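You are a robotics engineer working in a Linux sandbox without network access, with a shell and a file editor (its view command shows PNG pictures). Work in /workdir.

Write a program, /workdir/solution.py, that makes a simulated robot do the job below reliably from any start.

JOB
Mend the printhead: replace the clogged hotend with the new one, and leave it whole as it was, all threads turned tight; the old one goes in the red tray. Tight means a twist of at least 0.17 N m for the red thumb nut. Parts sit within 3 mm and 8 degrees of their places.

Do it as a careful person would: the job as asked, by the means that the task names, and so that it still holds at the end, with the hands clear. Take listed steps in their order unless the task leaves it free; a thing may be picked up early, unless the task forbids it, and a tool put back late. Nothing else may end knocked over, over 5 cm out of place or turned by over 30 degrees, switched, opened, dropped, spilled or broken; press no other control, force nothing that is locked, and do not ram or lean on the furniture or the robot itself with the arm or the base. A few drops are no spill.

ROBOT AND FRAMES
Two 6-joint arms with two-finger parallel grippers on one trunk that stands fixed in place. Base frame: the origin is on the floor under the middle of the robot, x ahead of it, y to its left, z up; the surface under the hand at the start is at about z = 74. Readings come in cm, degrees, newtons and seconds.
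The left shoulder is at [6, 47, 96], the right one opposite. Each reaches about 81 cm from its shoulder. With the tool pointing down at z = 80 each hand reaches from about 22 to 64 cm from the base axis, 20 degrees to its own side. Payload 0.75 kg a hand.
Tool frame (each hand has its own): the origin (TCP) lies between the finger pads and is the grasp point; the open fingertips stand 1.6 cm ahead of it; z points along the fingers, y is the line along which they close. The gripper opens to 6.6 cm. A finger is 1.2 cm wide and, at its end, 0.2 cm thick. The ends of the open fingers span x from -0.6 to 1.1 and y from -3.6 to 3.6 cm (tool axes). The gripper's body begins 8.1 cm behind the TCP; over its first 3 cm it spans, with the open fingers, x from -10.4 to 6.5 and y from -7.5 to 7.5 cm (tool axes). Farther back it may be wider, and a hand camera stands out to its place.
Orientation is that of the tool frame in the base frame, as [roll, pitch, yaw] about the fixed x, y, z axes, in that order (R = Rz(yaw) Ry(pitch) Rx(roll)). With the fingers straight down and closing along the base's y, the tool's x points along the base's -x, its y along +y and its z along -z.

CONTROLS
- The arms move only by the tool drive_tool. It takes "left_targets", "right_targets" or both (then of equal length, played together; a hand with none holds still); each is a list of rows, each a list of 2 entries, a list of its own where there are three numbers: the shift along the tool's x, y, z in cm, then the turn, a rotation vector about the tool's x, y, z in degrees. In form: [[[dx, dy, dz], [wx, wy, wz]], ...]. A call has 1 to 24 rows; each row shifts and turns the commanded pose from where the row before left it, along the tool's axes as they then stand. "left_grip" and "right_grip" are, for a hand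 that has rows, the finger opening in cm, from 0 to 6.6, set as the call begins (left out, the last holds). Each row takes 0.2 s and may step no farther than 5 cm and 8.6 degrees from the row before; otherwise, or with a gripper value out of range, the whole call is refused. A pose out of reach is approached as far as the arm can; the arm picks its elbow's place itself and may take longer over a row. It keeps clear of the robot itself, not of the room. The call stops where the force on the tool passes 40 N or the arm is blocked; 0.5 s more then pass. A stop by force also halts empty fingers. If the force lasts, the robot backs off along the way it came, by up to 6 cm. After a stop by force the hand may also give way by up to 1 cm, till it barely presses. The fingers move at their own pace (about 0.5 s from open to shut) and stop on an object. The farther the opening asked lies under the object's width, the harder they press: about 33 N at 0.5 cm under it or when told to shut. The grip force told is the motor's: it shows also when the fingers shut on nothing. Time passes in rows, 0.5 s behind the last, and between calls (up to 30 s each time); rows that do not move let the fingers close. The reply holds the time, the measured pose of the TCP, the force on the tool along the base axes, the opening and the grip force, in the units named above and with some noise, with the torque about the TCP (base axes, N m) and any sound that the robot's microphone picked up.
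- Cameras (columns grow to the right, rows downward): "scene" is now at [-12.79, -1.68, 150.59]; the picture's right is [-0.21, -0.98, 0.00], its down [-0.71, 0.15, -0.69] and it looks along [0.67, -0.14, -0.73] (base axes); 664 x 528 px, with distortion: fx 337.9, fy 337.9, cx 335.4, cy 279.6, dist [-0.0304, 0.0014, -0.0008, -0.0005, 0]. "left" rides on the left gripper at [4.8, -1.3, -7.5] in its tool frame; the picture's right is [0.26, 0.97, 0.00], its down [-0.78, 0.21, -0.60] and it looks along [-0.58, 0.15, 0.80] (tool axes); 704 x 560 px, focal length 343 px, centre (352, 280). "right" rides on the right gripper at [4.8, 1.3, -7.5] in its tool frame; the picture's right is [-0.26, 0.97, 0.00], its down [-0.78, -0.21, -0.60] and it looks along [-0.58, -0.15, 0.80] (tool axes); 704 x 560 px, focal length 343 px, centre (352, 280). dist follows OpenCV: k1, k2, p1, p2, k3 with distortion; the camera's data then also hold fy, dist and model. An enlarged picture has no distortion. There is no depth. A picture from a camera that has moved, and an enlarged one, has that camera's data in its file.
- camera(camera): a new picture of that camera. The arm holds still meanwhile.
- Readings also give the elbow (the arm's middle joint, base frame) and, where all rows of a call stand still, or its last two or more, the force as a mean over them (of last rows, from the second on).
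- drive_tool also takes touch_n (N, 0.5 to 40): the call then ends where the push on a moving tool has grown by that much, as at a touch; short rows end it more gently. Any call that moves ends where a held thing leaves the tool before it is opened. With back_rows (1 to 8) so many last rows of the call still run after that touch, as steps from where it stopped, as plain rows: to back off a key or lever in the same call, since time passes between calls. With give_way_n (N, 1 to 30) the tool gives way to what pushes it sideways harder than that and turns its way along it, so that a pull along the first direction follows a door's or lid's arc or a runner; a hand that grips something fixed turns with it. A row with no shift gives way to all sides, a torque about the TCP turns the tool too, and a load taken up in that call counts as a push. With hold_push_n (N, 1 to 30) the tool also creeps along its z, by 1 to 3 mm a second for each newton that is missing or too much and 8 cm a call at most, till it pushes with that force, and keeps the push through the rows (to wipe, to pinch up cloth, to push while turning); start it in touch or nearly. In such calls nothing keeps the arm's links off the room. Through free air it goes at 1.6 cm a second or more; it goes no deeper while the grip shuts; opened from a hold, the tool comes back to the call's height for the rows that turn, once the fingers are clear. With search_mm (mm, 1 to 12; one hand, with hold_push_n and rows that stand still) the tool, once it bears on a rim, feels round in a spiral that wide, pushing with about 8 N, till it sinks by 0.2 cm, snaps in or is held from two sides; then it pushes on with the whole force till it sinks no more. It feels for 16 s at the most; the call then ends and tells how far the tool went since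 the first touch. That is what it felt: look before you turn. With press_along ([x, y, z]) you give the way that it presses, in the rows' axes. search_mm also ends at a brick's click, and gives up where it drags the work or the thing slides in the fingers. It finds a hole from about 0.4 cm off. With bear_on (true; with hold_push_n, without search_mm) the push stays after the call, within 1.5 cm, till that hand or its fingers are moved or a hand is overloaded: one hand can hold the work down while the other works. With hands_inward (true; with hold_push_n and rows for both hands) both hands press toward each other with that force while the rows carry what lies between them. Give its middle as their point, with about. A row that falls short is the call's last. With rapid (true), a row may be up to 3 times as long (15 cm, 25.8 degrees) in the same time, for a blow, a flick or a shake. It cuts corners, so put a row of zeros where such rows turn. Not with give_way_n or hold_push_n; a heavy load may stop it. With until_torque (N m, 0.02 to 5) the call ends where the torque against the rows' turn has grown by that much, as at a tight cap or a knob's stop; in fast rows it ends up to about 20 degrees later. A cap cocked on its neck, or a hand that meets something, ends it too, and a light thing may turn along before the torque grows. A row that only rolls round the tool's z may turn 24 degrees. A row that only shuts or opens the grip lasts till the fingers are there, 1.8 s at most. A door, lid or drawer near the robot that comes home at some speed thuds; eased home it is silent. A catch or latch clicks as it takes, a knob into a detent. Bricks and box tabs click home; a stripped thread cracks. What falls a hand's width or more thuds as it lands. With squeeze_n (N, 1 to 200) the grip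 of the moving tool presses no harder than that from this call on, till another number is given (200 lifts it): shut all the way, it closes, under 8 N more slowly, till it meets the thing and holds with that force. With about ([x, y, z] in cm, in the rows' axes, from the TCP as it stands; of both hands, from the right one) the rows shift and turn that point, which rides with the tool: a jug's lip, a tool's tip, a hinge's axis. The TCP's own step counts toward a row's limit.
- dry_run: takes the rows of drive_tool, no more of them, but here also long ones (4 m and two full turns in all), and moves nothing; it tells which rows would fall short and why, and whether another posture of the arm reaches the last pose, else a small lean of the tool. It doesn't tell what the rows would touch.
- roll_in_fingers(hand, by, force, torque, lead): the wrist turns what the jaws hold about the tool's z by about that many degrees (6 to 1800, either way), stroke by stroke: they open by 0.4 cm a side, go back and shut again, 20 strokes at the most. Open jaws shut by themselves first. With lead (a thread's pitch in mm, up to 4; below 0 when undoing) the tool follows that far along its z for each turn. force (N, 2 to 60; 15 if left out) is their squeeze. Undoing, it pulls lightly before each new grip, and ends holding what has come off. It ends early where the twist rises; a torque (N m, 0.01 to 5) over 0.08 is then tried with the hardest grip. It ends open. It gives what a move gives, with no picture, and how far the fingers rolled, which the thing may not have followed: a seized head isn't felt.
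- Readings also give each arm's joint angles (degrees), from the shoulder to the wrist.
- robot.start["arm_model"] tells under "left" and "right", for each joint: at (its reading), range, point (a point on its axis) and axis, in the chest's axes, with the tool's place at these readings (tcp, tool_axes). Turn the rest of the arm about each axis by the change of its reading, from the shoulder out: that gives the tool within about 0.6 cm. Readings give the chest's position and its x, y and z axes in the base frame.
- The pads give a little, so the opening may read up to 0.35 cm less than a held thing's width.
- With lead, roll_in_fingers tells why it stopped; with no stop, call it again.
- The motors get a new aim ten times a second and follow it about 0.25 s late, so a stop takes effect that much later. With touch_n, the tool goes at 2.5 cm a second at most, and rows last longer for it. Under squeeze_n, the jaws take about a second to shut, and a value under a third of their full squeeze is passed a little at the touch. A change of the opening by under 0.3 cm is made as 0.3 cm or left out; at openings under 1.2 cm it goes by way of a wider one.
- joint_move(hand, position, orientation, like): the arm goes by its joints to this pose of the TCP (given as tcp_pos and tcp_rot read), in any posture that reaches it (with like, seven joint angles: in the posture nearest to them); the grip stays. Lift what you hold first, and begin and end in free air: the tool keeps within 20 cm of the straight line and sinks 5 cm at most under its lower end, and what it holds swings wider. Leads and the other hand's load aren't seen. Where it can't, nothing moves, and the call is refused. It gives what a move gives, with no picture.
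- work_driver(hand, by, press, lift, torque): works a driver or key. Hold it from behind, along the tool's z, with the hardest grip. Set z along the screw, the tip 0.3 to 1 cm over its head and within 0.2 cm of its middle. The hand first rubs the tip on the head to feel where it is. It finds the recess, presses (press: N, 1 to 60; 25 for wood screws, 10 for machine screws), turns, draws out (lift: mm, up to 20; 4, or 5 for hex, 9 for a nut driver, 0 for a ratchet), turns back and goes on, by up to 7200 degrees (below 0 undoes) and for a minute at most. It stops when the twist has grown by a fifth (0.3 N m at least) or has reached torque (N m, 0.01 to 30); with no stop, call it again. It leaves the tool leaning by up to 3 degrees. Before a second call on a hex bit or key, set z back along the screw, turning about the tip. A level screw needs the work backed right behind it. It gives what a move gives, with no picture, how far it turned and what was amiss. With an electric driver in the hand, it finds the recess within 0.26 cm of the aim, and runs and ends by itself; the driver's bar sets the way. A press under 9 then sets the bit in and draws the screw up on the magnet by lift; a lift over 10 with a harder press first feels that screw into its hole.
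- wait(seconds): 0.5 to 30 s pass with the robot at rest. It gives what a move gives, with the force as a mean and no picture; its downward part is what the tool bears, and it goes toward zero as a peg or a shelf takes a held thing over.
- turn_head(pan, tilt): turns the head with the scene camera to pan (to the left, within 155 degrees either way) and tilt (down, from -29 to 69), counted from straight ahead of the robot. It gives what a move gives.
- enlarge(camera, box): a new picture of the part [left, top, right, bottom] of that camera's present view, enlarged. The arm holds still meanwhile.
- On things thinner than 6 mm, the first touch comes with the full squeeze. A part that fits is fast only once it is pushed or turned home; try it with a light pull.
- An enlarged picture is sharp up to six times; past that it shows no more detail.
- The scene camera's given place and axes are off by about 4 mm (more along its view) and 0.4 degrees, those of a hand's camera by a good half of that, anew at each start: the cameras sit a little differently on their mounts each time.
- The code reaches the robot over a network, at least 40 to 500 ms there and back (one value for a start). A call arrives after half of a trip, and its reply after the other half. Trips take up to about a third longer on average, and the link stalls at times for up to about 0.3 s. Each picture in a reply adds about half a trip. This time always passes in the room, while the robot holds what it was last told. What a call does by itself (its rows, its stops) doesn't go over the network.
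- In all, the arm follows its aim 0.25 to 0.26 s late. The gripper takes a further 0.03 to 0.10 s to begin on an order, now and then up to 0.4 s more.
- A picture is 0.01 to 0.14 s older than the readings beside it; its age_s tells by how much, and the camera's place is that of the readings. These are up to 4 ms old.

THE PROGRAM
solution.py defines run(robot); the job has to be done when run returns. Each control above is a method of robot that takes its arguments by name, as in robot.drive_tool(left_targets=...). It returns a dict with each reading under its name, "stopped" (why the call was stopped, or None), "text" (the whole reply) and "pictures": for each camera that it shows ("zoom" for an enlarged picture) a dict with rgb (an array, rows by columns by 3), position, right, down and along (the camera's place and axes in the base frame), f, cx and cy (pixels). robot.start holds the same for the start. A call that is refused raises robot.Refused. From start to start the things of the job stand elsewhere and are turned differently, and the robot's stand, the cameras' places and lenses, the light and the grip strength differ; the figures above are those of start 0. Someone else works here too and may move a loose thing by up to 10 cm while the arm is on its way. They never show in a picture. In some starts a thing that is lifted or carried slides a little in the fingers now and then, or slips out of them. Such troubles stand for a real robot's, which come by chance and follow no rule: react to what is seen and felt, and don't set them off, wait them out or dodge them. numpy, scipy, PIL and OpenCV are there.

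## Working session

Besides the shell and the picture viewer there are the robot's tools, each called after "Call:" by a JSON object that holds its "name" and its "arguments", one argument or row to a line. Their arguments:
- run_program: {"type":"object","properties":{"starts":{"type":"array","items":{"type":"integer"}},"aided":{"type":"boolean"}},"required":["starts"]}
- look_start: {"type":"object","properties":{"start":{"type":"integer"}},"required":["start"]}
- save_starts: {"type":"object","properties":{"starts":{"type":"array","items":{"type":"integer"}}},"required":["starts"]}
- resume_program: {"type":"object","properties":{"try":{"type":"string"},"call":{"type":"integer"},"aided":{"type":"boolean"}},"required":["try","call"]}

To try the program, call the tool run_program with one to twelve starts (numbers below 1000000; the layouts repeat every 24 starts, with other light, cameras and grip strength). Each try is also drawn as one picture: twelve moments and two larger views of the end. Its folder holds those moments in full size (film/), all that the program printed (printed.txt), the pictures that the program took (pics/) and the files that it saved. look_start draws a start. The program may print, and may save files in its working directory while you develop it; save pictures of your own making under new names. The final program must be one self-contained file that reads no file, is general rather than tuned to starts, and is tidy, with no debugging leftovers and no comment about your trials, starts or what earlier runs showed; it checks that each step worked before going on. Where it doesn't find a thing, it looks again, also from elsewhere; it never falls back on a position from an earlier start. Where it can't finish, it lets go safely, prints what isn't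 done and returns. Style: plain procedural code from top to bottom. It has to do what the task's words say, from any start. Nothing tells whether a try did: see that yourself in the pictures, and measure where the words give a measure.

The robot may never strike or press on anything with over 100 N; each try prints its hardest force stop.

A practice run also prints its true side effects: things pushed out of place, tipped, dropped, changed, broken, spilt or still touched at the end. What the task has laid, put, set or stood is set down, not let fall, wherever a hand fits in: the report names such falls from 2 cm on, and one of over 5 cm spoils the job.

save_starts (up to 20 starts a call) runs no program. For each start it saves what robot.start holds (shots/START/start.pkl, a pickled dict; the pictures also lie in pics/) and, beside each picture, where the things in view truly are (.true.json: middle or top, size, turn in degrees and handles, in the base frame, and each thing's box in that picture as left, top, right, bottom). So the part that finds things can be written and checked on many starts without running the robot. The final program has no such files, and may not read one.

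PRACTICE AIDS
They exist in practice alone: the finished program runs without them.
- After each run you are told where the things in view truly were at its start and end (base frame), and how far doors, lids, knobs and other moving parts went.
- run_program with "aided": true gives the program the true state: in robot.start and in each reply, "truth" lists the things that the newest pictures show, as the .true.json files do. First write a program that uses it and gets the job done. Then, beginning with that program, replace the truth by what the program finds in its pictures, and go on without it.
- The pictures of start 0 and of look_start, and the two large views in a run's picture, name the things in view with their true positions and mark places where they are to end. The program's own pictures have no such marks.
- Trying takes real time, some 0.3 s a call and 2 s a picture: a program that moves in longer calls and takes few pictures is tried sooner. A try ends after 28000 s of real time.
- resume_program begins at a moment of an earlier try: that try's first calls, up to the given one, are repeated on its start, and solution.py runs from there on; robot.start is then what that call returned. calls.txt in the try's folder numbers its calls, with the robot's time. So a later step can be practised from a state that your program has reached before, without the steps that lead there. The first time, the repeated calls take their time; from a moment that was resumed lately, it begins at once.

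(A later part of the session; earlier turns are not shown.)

```bash
cd /workdir && cat src/f_look.py
```

```text
# ---------------------------------------------------------------- looking

CELL = 0.25
GRID = np.stack(np.meshgrid(np.arange(14, 70, CELL), np.arange(-42, 56, CELL), [TABLE_Z], indexing="ij"), -1)[:, :, 0]


def eye(hand):
    return tool(hand) @ world[hand]["mount"]


def enlarged(camera, whole, points):
    """An enlarged picture round some points, which are given in the camera's frame."""
    size = np.array(whole["rgb"].shape[1::-1], float)
    pixels = np.clip(project(whole, points), 0, size)
    half = size / 2 * np.clip((np.ptp(pixels, axis=0) / size).max(), 1 / 5, 1)
    middle = np.clip((pixels.min(0) + pixels.max(0)) / 2, half, size - half)
    corners = [int(round(v)) for v in np.r_[middle - half, middle + half]]
    return prepare(world["robot"].enlarge(camera=camera, box=corners)["pictures"]["zoom"])


def look(hand, points, margin):
    """A picture by a hand's camera of some points and a margin round them."""
    points = np.concatenate([points + step for step in corners_of(*[(-margin, margin)] * 2, [0])])
    pic = enlarged(hand, world[hand]["lens"], apply(inv(eye(hand)), points))
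    world[hand]["read"] = joints_for(hand, pic["pose"] @ inv(MOUNT[hand]))
    pic.update(hand=hand)
    debug_picture(pic)  # dbg
    return pic


def overview(pan, tilt_down):
    """A picture of the table by the head camera, with the arms out of the way."""
    for hand in SIDE:
        park(hand)
    world["robot"].turn_head(pan=pan, tilt=tilt_down)
    whole = world["robot"].camera(camera="scene")["pictures"]["scene"]
    pic = enlarged("scene", whole, apply(inv(camera_pose(whole)), corners_of((20, 68), (-38, 55), [TABLE_Z])))
    pic.update(hand=None)
    debug_picture(pic)  # dbg
    return pic


def seen_from(pic):
    return eye(pic["hand"]) if pic["hand"] else pic["pose"]


def on_printhead():
    return [name for name in things if things[name]["on"] == "printhead" and name != "printhead"]


def model_of(name):
    """A thing's model; the printhead's includes the parts that sit on it."""
    mounted = on_printhead() if name == "printhead" else []
    return KINDS[name]["model"] + [solid(apply(things[other]["pose"], part["points"]), part["paint"])
                                   for other in mounted for part in KINDS[other]["model"]]


def all_but(pic, name):
    """The models and poses in the camera of all else that a picture may show."""
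    hand = pic["hand"]
    names = standing(name, *(on_printhead() if name == "printhead" else []))
    names += [held_by(hand)] if hand and held_by(hand) not in (None, name) else []
    scene = [(KINDS[other]["model"], inv(seen_from(pic)) @ place_of(other)) for other in names]
    return scene + ([(finger_model(world[hand]["gap"]), inv(world[hand]["mount"]))] if hand else [])


def calibrate_mount(hand):
    """Find where the camera truly sits from the fingertips in its picture."""
    pic = look(hand, apply(tool(hand), corners_of((-1.5, 2), (-4.5, 4.5), (-1, 2.5))), 0)
    T, share, _ = fit(pic, finger_model(world[hand]["gap"]), inv(MOUNT[hand]), [0.25] * 6, reach=0.7)
    log("mount", hand, gap_between(inv(MOUNT[hand]), T), share)  # dbg
    if share > 0.7:
        world[hand]["mount"] = inv(T)
    return share > 0.7


def head_in_camera(hand, guess):
    return inv(forward(hand, world[hand]["read"] + offsets(hand, guess)) @ world[hand]["mount"]) @ head_pose(guess)


def doubt_head():
    """Forget how well the printhead's place was known."""
    world["doubt"][12:] = world["doubt"][:, 12:] = 0
    world["doubt"][12:, 12:] = np.diag(HEAD_DOUBT)


def learn_from_head(hand, T, information):
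    """Kalman update of the joints' offsets and the printhead's place from its pose T in a hand's camera."""
    noise = inv(information + np.eye(6) * 1e-3) + np.diag(np.square([0.005] * 3 + [0.04] * 3))
    drift = np.diag(np.square([0.03, 0.05, 0.05, 0.08, 0.08, 0.08] * 2 + [0.03, 0.03, 0.1]))
    new = guess = world["guess"]
    for n in range(3):
        expected = head_in_camera(hand, new)
        slopes = np.stack([gap_between(expected, head_in_camera(hand, new + step)) * 100 for step in np.eye(15) / 100], 1)
        miss = gap_between(expected, T) + slopes @ (new - guess)
        if n == 0 and miss @ inv(slopes @ (world["doubt"] + drift) @ slopes.T + noise) @ miss > 60:
            log("head jumped", miss)  # dbg
            doubt_head()
        doubt = world["doubt"] + drift
        gain = doubt @ slopes.T @ inv(slopes @ doubt @ slopes.T + noise)
        new = guess + gain @ miss
    world.update(guess=new, doubt=(np.eye(15) - gain @ slopes) @ doubt)


def fit_thing(pic, name, T, reach):
    """Fit a thing from a pose T in the camera.

    The printhead is finally fitted without its loose parts.  A nut's lobes are not modelled and its tilt
    shows poorly, so it keeps its tilt unless that has clearly changed.
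    """
    kind, others = KINDS[name], all_but(pic, name)
    if kind is HEAD:
        T = fit(pic, model_of(name), T, [2, 2, 2, 6, 6, 6], others, reach)[0]
        mounted = [(KINDS[other]["model"], T @ things[other]["pose"]) for other in on_printhead()]
        return fit(pic, HEAD["model"], T, [2, 2, 2, 6, 6, 6], others + mounted, 0.15)
    if kind is NUT:
        free = fit(pic, NUT["model"], T, [0.5, 0.5, 0.5, 5, 5, 1], others, reach, within=NUT["within"])
        if norm(gap_between(T, free[0])[3:]) > 6:
            return free
        return fit(pic, NUT["model"], moved_to(T, free[0][:3, 3]), [0.5] * 3 + [0.05] * 3, others, 0.1, within=NUT["within"])
    return fit(pic, kind["model"], T, [0.5, 0.5, 0.5, 6, 12, 6], others, reach, kind is HOTEND, kind["within"])


def with_depth_of(T, known, within):
    """A shiny part's distance is measured poorly: keep the known one if the part has not moved across the view."""
    sight = T[:3, 3] / norm(T[:3, 3])
    slid = sight * (known[:3, 3] @ sight)
    return moved_to(T, slid) if norm(slid - known[:3, 3]) < within and norm(slid - T[:3, 3]) < 0.6 else T


def above_table(pic, name, T):
    """A pose that lies too deep in the table is slid back along the line of sight."""
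    sight = T[:3, 3] - seen_from(pic)[:3, 3]
    sunk = TABLE_Z - 0.4 - apply(T, points_of(KINDS[name]["model"]))[:, 2].min()
    return shift(*sight / sight[2] * max(sunk, 0)) @ T


def fit_roll(pic, name, T):
    """Only the heater block's edges tell how a hotend is rolled, so all rolls are tried; the known one is favoured."""
    others = all_but(pic, name)
    fits = [fit(pic, HOTEND["model"], T @ turn(y=roll), [0.3, 0.3, 0.3, 3, 4, 3], others, 0.12, True, HOTEND["within"])
            for roll in range(-90, 90, 10)]
    return max(fits, key=lambda f: f[1] - 0.0003 * norm(gap_between(T, f[0])[3:]))


def measure(pic, name, reach=0.5):
    """Refine a thing's place from a picture of a hand's camera; tells whether it was there."""
    expected = inv(seen_from(pic)) @ place_of(name)
    starts = [(expected, reach * factor, 0.8) for factor in (0.3, 1, 3)]
    if KINDS[name] is HOTEND:
        starts += [(expected @ shift(y=along), 0.25, 0.68) for along in (0.4, -0.4, 0.8, -0.8)]
    if things[name]["on"] in SIDE:
        pinch = inv(world[pic["hand"]]["mount"]) @ shift(z=1.15)
        starts += [(pinch @ shift(z=slide) @ turn(y=swing) @ inv(pinch) @ expected, reach, 0.62)
                   for swing in (0, 15, -15, 30, -30, 50, -50, 75, -75) for slide in (0, 0.5)]
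    T, share, information = expected, 0.0, None
    for start, far, enough in starts:
        if share < enough:
            T, share, information = max((T, share, information), fit_thing(pic, name, start, far), key=lambda f: f[1])
    if name == "new hotend" and 0.3 < share < 0.88:
        rolled = fit_roll(pic, name, T)
        if rolled[1] > (share + 0.02 if things[name]["on"] == "table" else max(share + 0.1, 0.75)):
            T, share, information = rolled
    if KINDS[name] is HOTEND and things[name]["on"] == "printhead":
        T = with_depth_of(T, inv(seen_from(pic)) @ head_pose() @ HOMES[name], 0.15)
    elif KINDS[name] is HOTEND and things[name]["on"] in SIDE:
        T = with_depth_of(T, expected, 0.05)
    debug_measure(pic, name, expected, T, share)  # dbg
    if share < 0.5:
        return False
    if name == "printhead":
        learn_from_head(pic["hand"], T, information)
    else:
        note(name, above_table(pic, name, seen_from(pic) @ T), things[name]["on"])
    return True


def resting(name, R, x, y, height=TABLE_Z):
    """The pose of a thing that lies at x, y on a level surface, turned by R."""
    return shift(x, y, height - apply(R, points_of(KINDS[name]["model"]))[:, 2].min()) @ R


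def pixel_grid(low, high, counts):
    return np.stack(np.meshgrid(*map(np.linspace, low, high, counts)), -1)


def unexplained(pic, scene):
    """A picture's paints without those of the known things."""
    size = np.array(pic["rgb"].shape[1::-1])
    pixels = pixel_grid((0, 0), size - 1, size // 4)
    depth, paint, _ = (v.reshape(pixels.shape[:2]) for v in cast(scene, rays(pic, pixels.reshape(-1, 2))))
    known = np.dstack([paint == k for k in range(len(HUES))]).astype(np.uint8)
    slack = int(0.8 * pic["f"] / (seen_from(pic)[2, 3] - TABLE_Z) / 4) + 1
    return pic["paint"] * (1 - cv2.resize(cv2.dilate(known, np.ones((3, 3)), iterations=slack), size.tolist()))


def patches_of(pic, paint, size):
    """The places on the table with most of a paint within a thing's size."""
    points = GRID + [0, 0, 1.8]
    seen = apply(inv(seen_from(pic)), points)
    pixels = project(pic, seen)
    flat = sample(paint, pixels) * in_picture(pic, pixels) * (seen[..., 2] > 1)
    dense = cv2.GaussianBlur(flat, (0, 0), size / 2 / CELL)
    window = 2 * int(size / CELL) + 1
    peaks = (dense == cv2.dilate(dense, np.ones((window, window)))) & (dense > 0.08)
    return points[peaks][np.argsort(-dense[peaks])][:6]


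def match_paints(pic, paints, model, T, colour, size, others, slides=1):
    """Slide a model (pose T on the table) onto the paints round it; returns how well they overlap and the pose."""
    camera = seen_from(pic)
    middle = apply(inv(camera), T[:3, 3])
    half = 1.4 * size * pic["f"] / middle[2]
    pixels = pixel_grid(project(pic, middle) - half, project(pic, middle) + half, (36, 36))
    seen = (sample(paints, pixels) * in_picture(pic, pixels)[..., None]).reshape(-1, len(HUES))
    ways, inside = rays(pic, pixels.reshape(-1, 2)), in_picture(pic, pixels).ravel()
    for n in range(slides + 1):
        _, paint, owner = cast([(model, inv(camera) @ T)] + others, ways)
        drawn = (paint[:, None] == np.arange(len(HUES))) & ((owner == 0) & inside)[:, None]
        if min(drawn[:, colour].sum(), seen[:, colour].sum()) < 5:
            return 0.0, T
        if n < slides:
            there, here = (camera[:3, :3] @ np.average(ways, 0, w[:, colour]) for w in (seen, drawn))
            T = shift(*(there / there[2] - here / here[2]) * (TABLE_Z + 1.8 - camera[2, 3])) @ T
    return np.minimum(drawn, seen).sum() / np.maximum(drawn, seen).sum(), T


def search(pic, name, near=None):
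    """Look for a thing all over the table in a picture, lying any way up; tells whether it was found."""
    kind, model, others, camera = KINDS[name], model_of(name), all_but(pic, name), seen_from(pic)
    colour = PAINTS.index(kind["paint"])
    paints = unexplained(pic, others) * np.isin(list(HUES), [part["paint"] for part in model])
    spots = [spot for spot in patches_of(pic, paints[..., colour], kind["size"]) if near is None or norm(spot[:2] - near) < 25]
    fingers = others[-1:] if pic["hand"] else []
    guesses = [head_pose() @ HOMES[name]] if name in HOMES and near is not None else []
    for rest in kind["rests"]:
        yaws = range(0, 360, 360 if kind is NUT and abs(rest[2, 2]) > 0.9 else 20)
        tried = [match_paints(pic, paints, model, resting(name, turn(z=yaw) @ rest, *spot[:2]), colour, kind["size"], fingers)
                 for spot in spots for yaw in yaws]
        guesses += [T for overlap, T in sorted(tried, key=lambda guess: -guess[0])[:3] if overlap > 0.3]
    spread = [1, 1, 1, 5, 5, 12] if pic["hand"] else [1, 1, 0.4, 3, 3, 12]
    best, place = 0.0, None
    for guess in guesses:
        T, share, _ = fit(pic, model, inv(camera) @ guess, spread, others, 0.8, kind is HOTEND, kind["within"], guess[:3, :3])
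        overlap = match_paints(pic, paints, model, camera @ T, colour, kind["size"], others, 0)[0]
        log("  guess", name, (camera @ T)[:3, 3], heading((camera @ T)[:3, 0]), tilt(camera @ T), overlap, share)  # dbg
        likely = overlap > 0.45 and share > (0.45 if pic["hand"] or kind["size"] > 5 else 0.25)
        if (likely or (pic["hand"] and overlap > 0.3 and share > 0.65)) and overlap * share > best:
            best, place = overlap * share, camera @ T
    if place is None:
        return False
    if name == "printhead":
        world["guess"][12:] = *place[:2, 3], heading(place[:3, 0])
        doubt_head()
        things[name]["lost"] = False
    else:
        on_top = name in HOMES and not things["printhead"]["lost"] and (abs((inv(head_pose()) @ place)[:2, 3]) < [6.5, 5.8]).all()
        note(name, above_table(pic, name, place), "printhead" if on_top else "table")
    things[name]["rough"] = not pic["hand"]
    return True


def view_from(hand, point, swing, distance=21):
    """Aim a hand's camera at a point, from its shoulder's side but swung round by some angle."""
    use(hand)
    R = turn(z=heading(point - SHOULDER[hand]) + swing) @ STRAIGHT_DOWN @ turn(y=10)
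    travel(hand, leaned_in(hand, moved_to(R, point - apply(R @ MOUNT[hand], [0, 0, distance])), point))


def find(name):
    """Look for a thing whose place is not known: by the head camera, then from above by the hands' cameras."""
    last = place_of(name)[:2, 3] if norm(place_of(name)[:2, 3]) else None
    if search(overview(5, 52), name, last):
        return
    spots = [(x, y) for x in (34, 48) for y in (30, 10, -15)]
    for x, y in spots if last is None else [last] + sorted(spots, key=lambda spot: norm(spot - last))[:3]:
        hand, point = "left" if y > 0 else "right", np.array([x, y, TABLE_Z + 2])
        for swing in (0, 80, -80):
            view_from(hand, point, swing, 27)
            if search(look(hand, point[None], 14), name):
                return
    if not search(overview(-10, 58), name):
        raise GiveUp(f"the {name} is nowhere to be seen")


def see(hand, *names):
    """Measure some things in one picture, searching round about for any that is not where it was."""
    bodies = [body_of(name)[8 if name == "printhead" else 0:] for name in names]
    pic = look(hand, np.concatenate(bodies), 4 if things[names[0]]["rough"] else 0.9)
    for name in names:
        if not things[name]["rough"] and measure(pic, name):
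            continue
        if things[name]["on"] == hand:
            raise Mishap(f"the {name} is not seen in the fingers")
        last = place_of(name)[:3, 3]
        lose(name)
        if not search(pic, name, last[:2]):
            pic = look(hand, last[None], 14)
            search(pic, name, last[:2])
        if things[name]["lost"] or not measure(pic, name) or norm(place_of(name)[:3, 3] - last) > 3:
            raise Mishap(f"the {name} is not where it was")


def nearest_hand(point):
    return min(SIDE, key=lambda hand: norm(point[:2] - SHOULDER[hand][:2]))


def make_sure_of(name):
    """Find a thing if it is lost, and look at it from close by if only the head camera has seen it."""
    if things[name]["lost"]:
        find(name)
    if things[name]["rough"]:
        point = place_of(name)[:3, 3]
        view_from(nearest_hand(point), point, 0, 19 if KINDS[name]["size"] < 5 else 26)
        see(nearest_hand(point), name)


def calibrate(hand):
    """Learn an arm's errors from three views of the printhead."""
    for swing in (0, 55, -55):
        view_from(hand, apply(head_pose(), [0, 0, 4]), swing)
        pic = look(hand, body_of("printhead"), 2)
        if not measure(pic, "printhead", 1.5):
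            lose("printhead")
            raise Mishap("the printhead is not where it was")
        things["printhead"]["rough"] = False


def map_table(pic):
    """Mark where something unknown stands on the table, and where the table ends."""
    seen = apply(inv(pic["pose"]), GRID)
    shade = np.log(sample(pic["smooth"], project(pic, seen)) ** 2 + 0.03)
    edges = np.abs(cv2.GaussianBlur(shade, (0, 0), 0.8) - cv2.GaussianBlur(shade, (0, 0), 1.6)).max(2) > 0.016
    known = cast(all_but(pic, None), (seen / seen[..., 2:]).reshape(-1, 3))[2].reshape(edges.shape) >= 0
    edges &= cv2.dilate(known.astype(np.uint8), np.ones((3, 3)), iterations=int(1.5 / CELL)) == 0
    _, labels, stats, _ = cv2.connectedComponentsWithStats(cv2.dilate(edges.astype(np.uint8), np.ones((3, 3))))
    clutter = edges & (stats[:, 2:4].max(1) * CELL > 4)[labels]
    across = cv2.dilate(edges.astype(np.uint8), np.ones((7, 3)))[:, np.abs(GRID[0, :, 1]) < 30].mean(1)
    edge = np.flatnonzero((across > 0.6) & (GRID[:, 0, 0] < head_pose()[0, 3])).max(initial=3) - 3
    clutter[:edge] = True
    world.update(clutter=clutter | ~in_picture(pic, project(pic, seen)), edge=GRID[edge, 0, 0])


def cells_of(points):
    return np.round((points[..., :2] - GRID[0, 0, :2]) / CELL).astype(np.int32)


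def room(*but):
    """For each cell of the table, how far it lies from the nearest thing or edge."""
    taken = world["clutter"].astype(np.uint8)
    for name in standing(*but):
        cv2.fillConvexPoly(taken, cv2.convexHull(cells_of(body_of(name))[:, ::-1].copy()), 1)
    return cv2.distanceTransform(1 - taken, cv2.DIST_L2, 5) * CELL
```

```bash
cd /workdir && cat src/h_drag.py src/i_nuts.py src/j_job.py src/z_debug.py
```

```text
# ---------------------------------------------------------------- dragging the printhead

UPRIGHT_REACH = 57.3
FOOTPRINT = np.concatenate([corners_of(np.linspace(-6.5, 6.5, 14), (-5.8, 5.8), [0]),
                            corners_of((-6.5, 6.5), np.linspace(-5.8, 5.8, 12), [0])])


def handles():
    """Holds by which the printhead can be dragged: the cover's body, its fan or, with the cover off, a stud's post."""
    if seated("cover"):
        return [dict(hold, pose=HOMES["cover"] @ hold["pose"]) for hold in COVER["holds"] if hold["width"] > 2]
    return [hold for x, y in STUDS for hold in holds((x, y, 3.8), 1.55, range(0, 360, 30), most_lean=32)]


def drag(goals, costs):
    """Slide the printhead to the best of some poses that it has a clear way to; tells whether there was one."""
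    start, free = head_pose(), room("printhead", *on_printhead())

    def clearance(T):
        cells = cells_of(np.linspace(apply(start, FOOTPRINT), apply(T, FOOTPRINT), 12))
        return free[tuple(np.clip(cells, 0, np.array(free.shape) - 1).T)].min()

    costs = costs + 4 * np.maximum(min(clearance(start), 1.5) - np.array([clearance(T) for T in goals]), 0)
    options = []
    for hand in SIDE:
        for hold in handles():
            first = strain(hand, (start @ hold["pose"])[None], 35, slack=1)[0]
            if first < np.inf and not hits(start @ hold["pose"], hold["width"]):
                total = costs + 0.2 * (first + strain(hand, goals @ hold["pose"], 35, slack=1))
                options.append((total.min(), hand, hold, goals[total.argmin()]))
    cost, hand, hold, goal = min(options, key=lambda option: option[0], default=[np.inf] * 4)
    if cost == np.inf:
        return False
    log("drag", hand, hold["width"], "lean", 180 - tilt(hold["pose"]), "by", (goal - start)[:3, 3], "clear", clearance(start), clearance(goal), cost)  # dbg
    if not hover(hand, "printhead", hold):
        return True
    take_hold(hand, "printhead", hold)
    start = head_pose()
    grasp = inv(start) @ tool(hand)
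    lag = np.zeros(2)
    for _ in range(3):
        move(hand, shift(*lag) @ goal @ grasp, speed=0.5, free=False)
        short = (goal @ grasp - tool(hand))[:2, 3]
        lag = np.clip(lag + 0.8 * short, -2.5, 2.5)
        if norm(short) < 0.6:
            break
    reached = tool(hand) @ inv(grasp)
    world["guess"][12:] = *reached[:2, 3], heading(reached[:3, 0])
    world["dragged"] = world["dragged"] @ inv(start) @ head_pose()
    doubt_head()
    ease_off(hand)
    release(hand)
    see(hand, "printhead")
    return True


def beyond_reach(T):
    """How far the studs of a printhead at pose T lie beyond where a hand can work from straight above."""
    studs = apply(T, [(x, y, 0) for x, y in STUDS])
    return max(norm((stud - SHOULDER[nearest_hand(stud)])[:2]) for stud in studs) - UPRIGHT_REACH


def bring_in_reach():
    make_sure_of("printhead")
    for _ in range(4):
        if beyond_reach(head_pose()) < 0:
            return
        steps = [step for step in corners_of(np.arange(-12, 3), np.arange(-12, 13), [0])
                 if beyond_reach(shift(*step) @ head_pose()) < -1]
        if not steps or not drag(np.array([shift(*step) @ head_pose() for step in steps]), np.linalg.norm(steps, axis=1) / 2):
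            break
    if beyond_reach(head_pose()) > 1:
        raise GiveUp("the printhead cannot be brought within reach")


def put_back():
    """Undo the dragging, as far as a hand reaches."""
    make_sure_of("printhead")
    for _ in range(3):
        step = gap_between(world["dragged"], np.eye(4))
        if norm(step[:3]) > 1.5 or abs(step[5]) > 8:
            parts = np.linspace(1, 0.3, 15)
            drag(np.array([nudge(head_pose(), step * part) for part in parts]), (1 - parts) * norm(step[:3]) * 2)
    if norm(world["dragged"][:3, 3]) > 4:
        raise Mishap("the printhead does not go back to where it stood")


# ---------------------------------------------------------------- the nuts

STROKE = 163
NUT_WIDTH = 2.25
NUT_HOLD = shift(z=1.82) @ STRAIGHT_DOWN
PER_STROKE = 2 * STROKE / 360 * THREAD_PITCH
TIGHT, TWIST_PER_DEGREE = 0.27, 0.011


def on_stud(hand, name, height, spin):
    """The tool's pose for a nut that stands at some height over its seat."""
    return with_spin(hand, head_pose() @ HOMES[name] @ shift(z=height) @ NUT_HOLD, spin)


def sits_on_stud(name):
    miss = miss_of(name)
    return norm(miss[:2]) < 0.3 and abs(miss[2]) < THREAD_LENGTH + 0.3 and norm(miss[3:]) < 8


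def come_over_nut(name, way):
    """Bring a hand over a nut on its stud, wound up for a stroke that does it up (way 1) or undoes it (-1)."""
    hand = nearest_hand(place_of(name)[:3, 3])
    first = way * STROKE * SIDE[hand]
    use(hand)
    travel(hand, on_stud(hand, name, 4.5, world[hand]["read"][5]))
    spin_to(hand, first, grip=NUT_WIDTH + 1)
    see(hand, "printhead", name)
    if beyond_reach(head_pose()) > 1:
        raise Mishap("the printhead is out of reach")
    settle(hand, on_stud(hand, name, miss_of(name)[2] + 2, first), within=0.2)
    world[hand]["width"] = NUT_WIDTH
    return hand


def wind_up(hand, name, spin):
    """Let go of a nut, roll the wrist back above it and bring the fingers round it anew; returns its height over its seat."""
    if abs(world[hand]["read"][5] - spin) > 5 or world[hand]["gap"] < NUT_WIDTH + 0.4:
        move(hand, shift(z=1.7) @ tool(hand), speed=1.0, wait=True, grip=NUT_WIDTH + 1)
        spin_to(hand, spin)
    see(hand, "printhead", name)
    if not sits_on_stud(name):
        raise Mishap(f"the {name} is not on its stud")
    settle(hand, on_stud(hand, name, miss_of(name)[2] + 1.6, spin), within=0.25, tries=4)
    settle(hand, on_stud(hand, name, miss_of(name)[2], spin), within=0.1, tries=4, speed=0.7)
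    return miss_of(name)[2]


def clear_of_stud(hand, name):
    """Whether a picture shows a held nut above its thread; if it were still on, the printhead would hang from it."""
    pic = look(hand, body_of("printhead"), 0.9)
    T, share, _ = fit_thing(pic, "printhead", inv(eye(hand)) @ head_pose(), 1.0)
    height = (inv(world[hand]["mount"] @ T @ HOMES[name]) @ things[name]["pose"])[2, 3]
    log("clear of stud", height, share)  # dbg
    return share > 0.5 and height > THREAD_LENGTH + 0.25


def comes_off(hand, name):
    """Pull lightly at a gripped nut; if it stays, it is left to its thread."""
    start = tool(hand)
    note(name, place_of(name), hand)
    for pull in (0.9, 1.5):
        move(hand, shift(z=pull) @ start, speed=0.4, free=False)
        risen = tool(hand)[2, 3] - start[2, 3]
        log("pull", risen)  # dbg
        if risen > 0.6 and clear_of_stud(hand, name):
            return True
        if risen < 0.12:
            break
    move(hand, shift(z=-0.1) @ start, speed=0.5, free=False)
    ease_off(hand)
    note(name, place_of(name), "printhead")
    return False


def unscrew(name):
    """Take a nut off its stud and stand it on the table."""
    bring_in_reach()
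    make_sure_of(name)
    if not sits_on_stud(name):
        return lay_aside(name)
    hand = come_over_nut(name, -1)
    last, height = STROKE * SIDE[hand], 0.0
    for _ in range(12):
        height = max(height, wind_up(hand, name, -last) - 0.1) + PER_STROKE
        spin_to(hand, last, grip=0, squeeze_n=HARDEST)
        check_grip(hand, name)
        if height > THREAD_LENGTH - 0.03 and comes_off(hand, name):
            break
    else:
        raise Mishap(f"the {name} does not come off")
    rise(hand, 1.5, speed=0.7)
    checkpoint("off " + name)  # dbg
    set_down(hand, name, *table_places(name))


def start_nut(name):
    """Set a nut on its stud and turn it till the thread has caught; returns the hand."""
    hand = fetch(name, home_places, most_lean=3)
    first = STROKE * SIDE[hand]

    def offset():
        return apply(things[name]["pose"], [0, 0, -1.15]) - apply(inv(NUT_HOLD), [0, 0, -1.15])

    def target():
        if norm(offset()[:2]) > 0.25 or abs(offset()[2]) > 0.5 or tilt(things[name]["pose"]) < 174:
            raise Mishap(f"the {name} has shifted in the fingers")
        return on_stud(hand, name, THREAD_LENGTH, first) @ shift(*-offset())

    travel(hand, on_stud(hand, name, 3.2, world[hand]["read"][5]))
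    for _ in range(4):
        spin_to(hand, first)
        see(hand, "printhead", name)
        line_up(hand, name, target, 0.7)
        log("in hand", offset(), 180 - tilt(things[name]["pose"]))  # dbg
        checkpoint("over " + name)  # dbg
        move(hand, shift(z=-0.45) @ target(), speed=0.3, free=False)
        log("bears at", miss_of(name))  # dbg
        spin_to(hand, -first, until_torque=0.12)
        if not comes_off(hand, name):
            return hand
    raise Mishap(f"the {name} does not catch its thread")


def turn_till_tight(hand, last, idle):
    """Turn a nut on in short steps up to the stroke's end, watching the twist; tells whether it came tight.

    idle gathers the twists felt so far, most of which show only the wrist's own friction.
    """
    twists, loaded = [TIGHT - 0.05], 0
    while abs(last - world[hand]["read"][5]) > 4:
        step = min(np.clip((TIGHT + 0.04 - twists[-1]) / TWIST_PER_DEGREE, 5, 23), abs(last - world[hand]["read"][5]))
        spin_to(hand, world[hand]["read"][5] + np.sign(last) * step)
        idle.append(world[hand]["twist"])
        twists.append(idle[-1] - np.clip(np.median(idle), 0, 0.1))
        loaded = loaded + 1 if twists[-1] > 0.13 else 0
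        if twists[-1] > TIGHT or loaded > 3:
            log("twists", np.array(twists[-4:]))  # dbg
            return twists[-1] > TIGHT or np.mean(twists[-3:]) > 0.21
    return False


def screw_on(name):
    """Put a nut on its stud and turn it tight."""
    bring_in_reach()
    make_sure_of(name)
    if sits_on_stud(name):
        hand, height = come_over_nut(name, 1), miss_of(name)[2]
    else:
        hand, height = start_nut(name), THREAD_LENGTH - PER_STROKE
    first, idle = STROKE * SIDE[hand], [0.0]
    for _ in range(12):
        height += 0.3 * (wind_up(hand, name, first) - height)
        log("height", height)  # dbg
        if height > PER_STROKE + 0.09:
            spin_to(hand, -first, grip=0, squeeze_n=HARDEST, until_torque=0.12)
            idle.append(world[hand]["twist"])
        else:
            grip(hand, 0, squeeze_n=HARDEST)
        check_grip(hand, name)
        if turn_till_tight(hand, -first, idle):
            break
        height -= PER_STROKE
    else:
        raise Mishap(f"the {name} does not come tight")
    release(hand)
    see(hand, "printhead", name)
    if min(height, miss_of(name)[2]) > 0.25:
        unscrew(name)
        raise Mishap(f"the {name} jammed before it was home")


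# ---------------------------------------------------------------- the job

def survey():
    """Find the things and the free room on the table."""
    pic = overview(5, 52)
    missing = [name for name in ("printhead", "tray", "new hotend") if things[name]["lost"] and not search(pic, name)]
    for name in missing:
        find(name)
    map_table(pic)


def get_ready(hand):
    grip(hand, 6.6)
    calibrate_mount(hand)
    if things["printhead"]["lost"]:
        find("printhead")
    calibrate(hand)


def check_tray():
    """Look once more whether the old hotend lies in the tray."""
    lose("tray")
    lose("old hotend")
    scrap("old hotend")


def free_hands():
    """Put down what is held, or leave it where it sits on the printhead, and draw the hands up."""
    for hand in SIDE:
        name = held_by(hand)
        if name and (sits_on_stud(name) if name in NUTS else norm(miss_of(name)[:3]) < 0.4):
            let_go(hand, name, "printhead")
        elif name:
            move(hand, leaned_in(hand, shift(z=2) @ tool(hand)), speed=0.7, free=False)
            goals, costs = table_places(name, KINDS[name]["rests"])
            anyhow, prices = table_places(name, [STRAIGHT_DOWN @ moved_to(things[name]["pose"], 0)])
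            set_down(hand, name, np.r_[goals, anyhow], np.r_[costs, prices + 8])
        elif tool(hand)[2, 3] < TABLE_Z + 12:
            ease_off(hand)
            release(hand)


def persist(step, *arguments):
    """Do a step, and after a mishap begin it anew from how things then stand."""
    for attempt in range(6):
        try:
            if attempt:
                free_hands()
            return step(*arguments)
        except Mishap as mishap:
            print(f"Trying again: {mishap}.")
            log("MISHAP", mishap, traceback.format_exc())  # dbg
    raise GiveUp("it went wrong too often")


STEPS = [("find the things", survey), ("get the right hand ready", get_ready, "right"),
         ("get the left hand ready", get_ready, "left"),
         ("take off the first nut", unscrew, NUTS[0]), ("take off the second nut", unscrew, NUTS[1]),
         ("take off the cover", lay_aside, "cover"), ("put the old hotend in the tray", scrap, "old hotend"),
         ("fit the new hotend", mount, "new hotend"), ("fit the cover", mount, "cover"),
         ("tighten the first nut", screw_on, NUTS[0]), ("tighten the second nut", screw_on, NUTS[1]),
         ("put the printhead back", put_back), ("check the tray", check_tray)]


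def run(robot):
    robot, done = debug_begin(robot)  # dbg
    if not done:  # dbg
        begin(robot)
    try:
        for _, step, *arguments in STEPS[done:]:
            persist(step, *arguments)
            done += 1
            checkpoint("step%d" % done, done)  # dbg
        print("The printhead is mended.")
    except (GiveUp, robot.Refused) as trouble:
        log("GIVEUP", traceback.format_exc())  # dbg
        print(f"Stopped: {trouble}. Not done: {', '.join(step[0] for step in STEPS[done:])}.")
    try:
        persist(free_hands)
        for hand in SIDE:
            persist(park, hand)
    except (GiveUp, robot.Refused) as trouble:
        print(f"The hands could not be drawn clear: {trouble}.")


import pickle, base64, zlib, time, traceback
np.set_printoptions(precision=2, suppress=True, linewidth=220)
COUNT = [0]
LOG = []
def log(*a):
    if not LOG: LOG.append(open("log.txt", "a"))
    r = world.get("robot")
    print("%4d %6.1f" % (getattr(r, "n", 0), getattr(r, "last", {}).get("time_s", 0)), *[("%.2f" % v if isinstance(v, (float, np.floating)) else v) for v in a], file=LOG[0], flush=True)
def plain_world():
    w = {k: v for k, v in world.items() if k != "robot"}
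    for h in SIDE:
        w[h] = dict(w[h], lens={k: (v.shape if k == "rgb" else v) for k, v in w[h]["lens"].items() if k in ("rgb", "f", "cx", "cy")})
    return w
def set_world(w, t):
    world.update(w); things.clear(); things.update(t)
    for h in SIDE:
        if isinstance(world[h]["lens"]["rgb"], tuple): world[h]["lens"]["rgb"] = np.zeros(world[h]["lens"]["rgb"], np.uint8)
def debug_picture(pic):
    COUNT[0] += 1
    keep = {k: v for k, v in pic.items() if k not in ("smooth", "paint", "pose", "dist", "rgb")}
    keep["png"] = cv2.imencode(".jpg", pic["rgb"], [cv2.IMWRITE_JPEG_QUALITY, 97, cv2.IMWRITE_JPEG_SAMPLING_FACTOR, cv2.IMWRITE_JPEG_SAMPLING_FACTOR_444])[1]
    w = plain_world(); w.pop("clutter", None)
    pickle.dump({"pic": keep, "world": w, "things": things, "truth": world["robot"].last.get("truth")}, open("p%03d.pkl" % COUNT[0], "wb"))
    log("[p%03d]" % COUNT[0])
def debug_reply(hand, r, n, options):
    extra = ' | '.join(l for l in r['text'].split('\n') if l and not l.startswith(('left_', 'right_', 'chest', 'head pan', 'time_s', 'left joints', 'right joints')))
    log(" ", hand[0], n, options or "", "pos", tool(hand)[:3, 3], "spin %.0f" % world[hand]["read"][5], "F", r[hand + "_contact_force"], "Tz", r[hand + "_torque"][2], "gap", r[hand + "_finger_gap"], "%.0fN" % r[hand + "_grip_force"], r["stopped"] or "", extra[:300])
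def debug_move(hand, target, way, miss, distance, free):
    a = world[hand]
    log("     off", gap_between(target, tool(hand)), "" if free else "pressing", "play", a["play"], "sag", a["sag"])
    pickle.dump((hand, way, miss, distance, free, a["play"].copy(), a["sag"].copy(), a["read"].copy()), open("moves.pkl", "ab"))
def debug_measure(pic, name, expected, T, share):
    P = seen_from(pic) @ T
    log("   measure", name, things[name]["on"], share, "innov", gap_between(expected, T), ("home", gap_between(head_pose() @ HOMES[name], P).round(2).tolist()) if name in HOMES and norm(gap_between(head_pose() @ HOMES[name], P)[:3]) < 6 else P[:3, 3])
class Counted:
    def __init__(self, robot, n=0):
        self.robot, self.n, self.start, self.Refused, self.last = robot, n, robot.start, robot.Refused, robot.start
    def __getattr__(self, name):
        def call(**k):
            self.n += 1
            r = getattr(self.robot, name)(**k)
            self.last = dict(self.last, **r)
            return r
        return call
DONE = [0]
def checkpoint(name, done=None):
    if done: DONE[0] = done
    pickle.dump((world["robot"].n, COUNT[0], dict(plain_world(), done=DONE[0]), things), open("ck_%s.pkl" % name.replace(" ", "_"), "wb"))
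    log("== checkpoint", name, "cpu %.0f" % time.process_time(), STEPS[done - 1][0] if done else "")
def debug_begin(robot):
    if "SAVED" not in globals(): return Counted(robot), 0
    restore(robot); DONE[0] = world["done"]
    return world["robot"], DONE[0]
def restore(robot):
    n, COUNT[0], w, t = pickle.loads(zlib.decompress(base64.b64decode(SAVED)))
    set_world(dict(w, robot=Counted(robot, n)), t)
```

```bash
cd /workdir && cat tools/mock2.py; cat /tmp/mock2.txt | tail -60
```

```text
# planner test: parts lying any way up anywhere
src=open('/workdir/tools/mock.py').read(); exec(src[:src.index('for S in [int(a)')])
import io,contextlib,copy
rng=np.random.default_rng(int(os.environ.get('SEED',0)))
def debug_begin(r): return r,0
_l=log
def log(*a):
    if a[0]=='hold': HOLDS.append('%s%.1f:%.0f/%.0f t%.0f'%(a[2][0],a[3],a[6],a[7],a[11]))
    if a[0] in('short','refused'): HOLDS.append(a[0])
    if a[0]=='MISHAP': HOLDS.append('!'+str(a[1]))
for name,upto in (('cover',8),('new hotend',7),('old hotend',6),('first nut',9)):
  if len(sys.argv)>1 and name not in sys.argv[1:]: continue
  for k,rest in enumerate(KINDS[name]['rests']):
    for rep in range(3):
        S=int(rng.integers(24)); DIR[0]=True; r=R(); begin(r)
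        with contextlib.redirect_stdout(io.StringIO()):
            for _,step,*a in STEPS[:upto]: persist(step,*a)
        HOLDS.clear(); free=room(name)
        while True:
            xy=head_pose()[:2,3]+rng.uniform(-1,1,2)*[16,25]
            c=cells_of(xy)
            if 0<c[0]<free.shape[0] and free[c[0],c[1]]>KINDS[name]['size'] and xy[0]>world['edge']+2: break
        note(name,resting(name,turn(z=rng.uniform(0,360))@rest,*xy),'table'); t0=time.time()
        try:
            with contextlib.redirect_stdout(io.StringIO()):
                def find(n): things[n]['lost']=False
                persist(*STEPS[upto][1:])
            res='ok'
        except GiveUp as e: res='FAIL'
        print(name,k,'L%d'%S,xy.round(0),'r%.0f'%min(norm(xy-s[:2]) for s in SHOULDER.values()),res,'%.0fs'%(time.time()-t0),*HOLDS[:7],flush=True)
cover 7 L7 [51. -5.] r61 ok 0s l3.0:50/42 t0
cover 7 L12 [37. -6.] r52 ok 1s r3.0:38/12 t50 l3.0:26/24 t0
cover 7 L12 [42. -6.] r55 ok 0s r0.7:15/43 t50 l3.0:26/24 t0
cover 8 L22 [ 56. -10.] r62 ok 0s r3.0:44/52 t0
cover 8 L21 [59. -1.] r71 ok 0s r3.0:50/42 t0
cover 8 L9 [60. 23.] r59 ok 0s l3.0:38/12 t50 l3.0:26/24 t0
cover 9 L11 [33. -9.] r47 ok 0s l3.0:26/24 t0
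cover 9 L1 [30. 11.] r43 ok 0s l3.5:52/16 t0
cover 9 L10 [34. -2.] r53 ok 0s l3.0:2/52 t0
cover 10 L23 [27.  4.] r48 ok 0s r3.0:2/52 t0
cover 10 L10 [37. 30.] r36 ok 0s l3.5:50/0 t0
cover 10 L14 [ 30. -29.] r30 ok 0s r3.0:42/8 t0
new hotend 0 L21 [52. -2.] r64 ok 1s r2.1:20/8 t17 l2.1:12/11 t0
new hotend 0 L1 [30. 16.] r40 ok 0s l2.1:0/0 t0
new hotend 0 L17 [31. 15.] r41 ok 0s l2.1:0/0 t0
new hotend 1 L5 [35. 29.] r34 ok 0s l2.1:8/9 t0
new hotend 1 L21 [ 60. -10.] r66 ok 1s r2.1:23/16 t0 l2.1:12/12 t0
new hotend 1 L8 [ 31. -15.] r41 ok 0s r2.1:9/8 t0
new hotend 2 L11 [50.  0.] r64 ok 1s r2.1:19/8 t0 l2.1:0/0 t0
new hotend 2 L0 [31. 23.] r35 ok 0s l2.1:9/8 t0
new hotend 2 L17 [51. -0.] r65 ok 0s r2.1:31/15 t0
new hotend 3 L20 [53.  5.] r63 ok 1s l2.1:18/18 t30 l2.1:12/18 t0
new hotend 3 L5 [36. 33.] r33 ok 0s l2.1:12/18 t0
new hotend 3 L20 [34. -8.] r48 ok 2s r2.1:9/4 t17 l2.1:9/8 t0
new hotend 4 L13 [46. -4.] r59 ok 0s r2.1:12/18 t0
new hotend 4 L17 [29. 13.] r41 ok 0s r2.1:21/9 t0
new hotend 4 L9 [ 35. -14.] r44 ok 0s r2.1:0/30 t0
new hotend 5 L14 [ 30. -17.] r38 ok 1s r2.1:30/30 t30 r2.1:21/9 t0
new hotend 5 L19 [33. 22.] r36 ok 1s l2.1:30/30 t30 l2.1:12/18 t0
new hotend 5 L5 [40. -6.] r53 ok 1s r2.1:31/31 t30 l2.1:21/9 t0
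old hotend 0 L7 [56.  0.] r68 ok 2s l2.1:31/8 t30 l2.1:18/18 t0
old hotend 0 L2 [58. 24.] r57 FAIL 74s l2.1:9/8 t17 l2.1:9/4 t30 l2.1:0/0 t30 l2.1:0/0 t30 l2.1:0/0 t30 l2.1:0/0 t30 l2.1:0/0 t30
old hotend 0 L2 [33. -6.] r49 ok 0s r2.1:0/0 t0
old hotend 1 L16 [54. -6.] r63 ok 0s r2.1:25/26 t0
old hotend 1 L0 [48. -4.] r60 ok 0s r2.1:9/8 t0
old hotend 1 L11 [27.  3.] r49 ok 0s r2.1:8/9 t0
old hotend 2 L18 [32.  8.] r47 ok 0s r2.1:12/11 t0
old hotend 2 L0 [41. 30.] r39 ok 0s l2.1:36/32 t0
old hotend 2 L0 [57. -3.] r68 ok 0s r2.1:30/24 t0
old hotend 3 L0 [ 53. -13.] r58 ok 0s r2.1:21/9 t0
old hotend 3 L4 [28. 11.] r42 ok 0s r2.1:31/8 t0
old hotend 3 L5 [54.  3.] r65 ok 1s r2.1:32/32 t30 r2.1:21/9 t0
old hotend 4 L13 [28. 20.] r35 ok 2s l2.1:0/13 t17 r2.1:9/8 t0
old hotend 4 L21 [56. 15.] r60 ok 1s l2.1:8/15 t17 r2.1:12/11 t0
old hotend 4 L12 [ 45. -10.] r54 ok 2s r2.1:9/4 t17 r2.1:8/9 t0
old hotend 5 L14 [40.  9.] r51 ok 0s r2.1:24/24 t90
old hotend 5 L6 [55.  3.] r65 FAIL 32s !no hand can take the old hotend to its place !no hand can take the old hotend to its place !no hand can take the old hotend to its place !no hand can take the old hotend to its place !no hand can take the old hotend to its place !no hand can take the old hotend to its place
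old hotend 5 L4 [31.  7.] r47 ok 0s r2.1:9/9 t90
first nut 0 L6 [ 30. -11.] r44 ok 1s r2.2:0/0 t0 l2.2:0/0 t0
first nut 0 L22 [40.  2.] r56 ok 1s r2.2:8/8 t0 r2.2:0/0 t0
first nut 0 L8 [36. 10.] r47 ok 0s l2.2:0/0 t0
first nut 1 L22 [51.  3.] r63 ok 1s l2.2:28/28 t72 r2.2:40/32 t0 short short r2.2:0/0 t0
first nut 1 L19 [51.  2.] r64 ok 0s l2.2:20/52 t0 l2.2:0/0 t0
first nut 1 L5 [52.  5.] r62 FAIL 11s !no hand can take the first nut to its place !no hand can take the first nut to its place !no hand can take the first nut to its place !no hand can take the first nut to its place !no hand can take the first nut to its place !no hand can take the first nut to its place
first nut 2 L22 [ 50. -17.] r53 FAIL 12s !no hand can take the first nut to its place !no hand can take the first nut to its place !no hand can take the first nut to its place !no hand can take the first nut to its place !no hand can take the first nut to its place !no hand can take the first nut to its place
first nut 2 L0 [54. 18.] r56 ok 2s l2.2:8/10 t72 l2.2:0/0 t72 l2.2:40/32 t0 l2.2:0/0 t0
first nut 2 L16 [ 42. -17.] r47 FAIL 2s !no hand can take the first nut to its place !no hand can take the first nut to its place !no hand can take the first nut to its place !no hand can take the first nut to its place !no hand can take the first nut to its place !no hand can take the first nut to its place
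first nut 3 L13 [34. 18.] r40 ok 3s l2.2:38/52 t90 l2.2:38/52 t0 l2.2:0/0 t0
first nut 3 L20 [ 30. -14.] r41 FAIL 151s r2.2:8/8 t180 r2.2:8/8 t180 r2.2:8/8 t180 r2.2:8/8 t180 r2.2:8/8 t180 r2.2:8/8 t180 r2.2:8/8 t180
first nut 3 L15 [38. 14.] r46 ok 9s l2.2:8/8 t180 l2.2:8/8 t180 l2.2:8/8 t180 l2.2:38/52 t90 r2.2:58/32 t0 l2.2:0/0 t0
```

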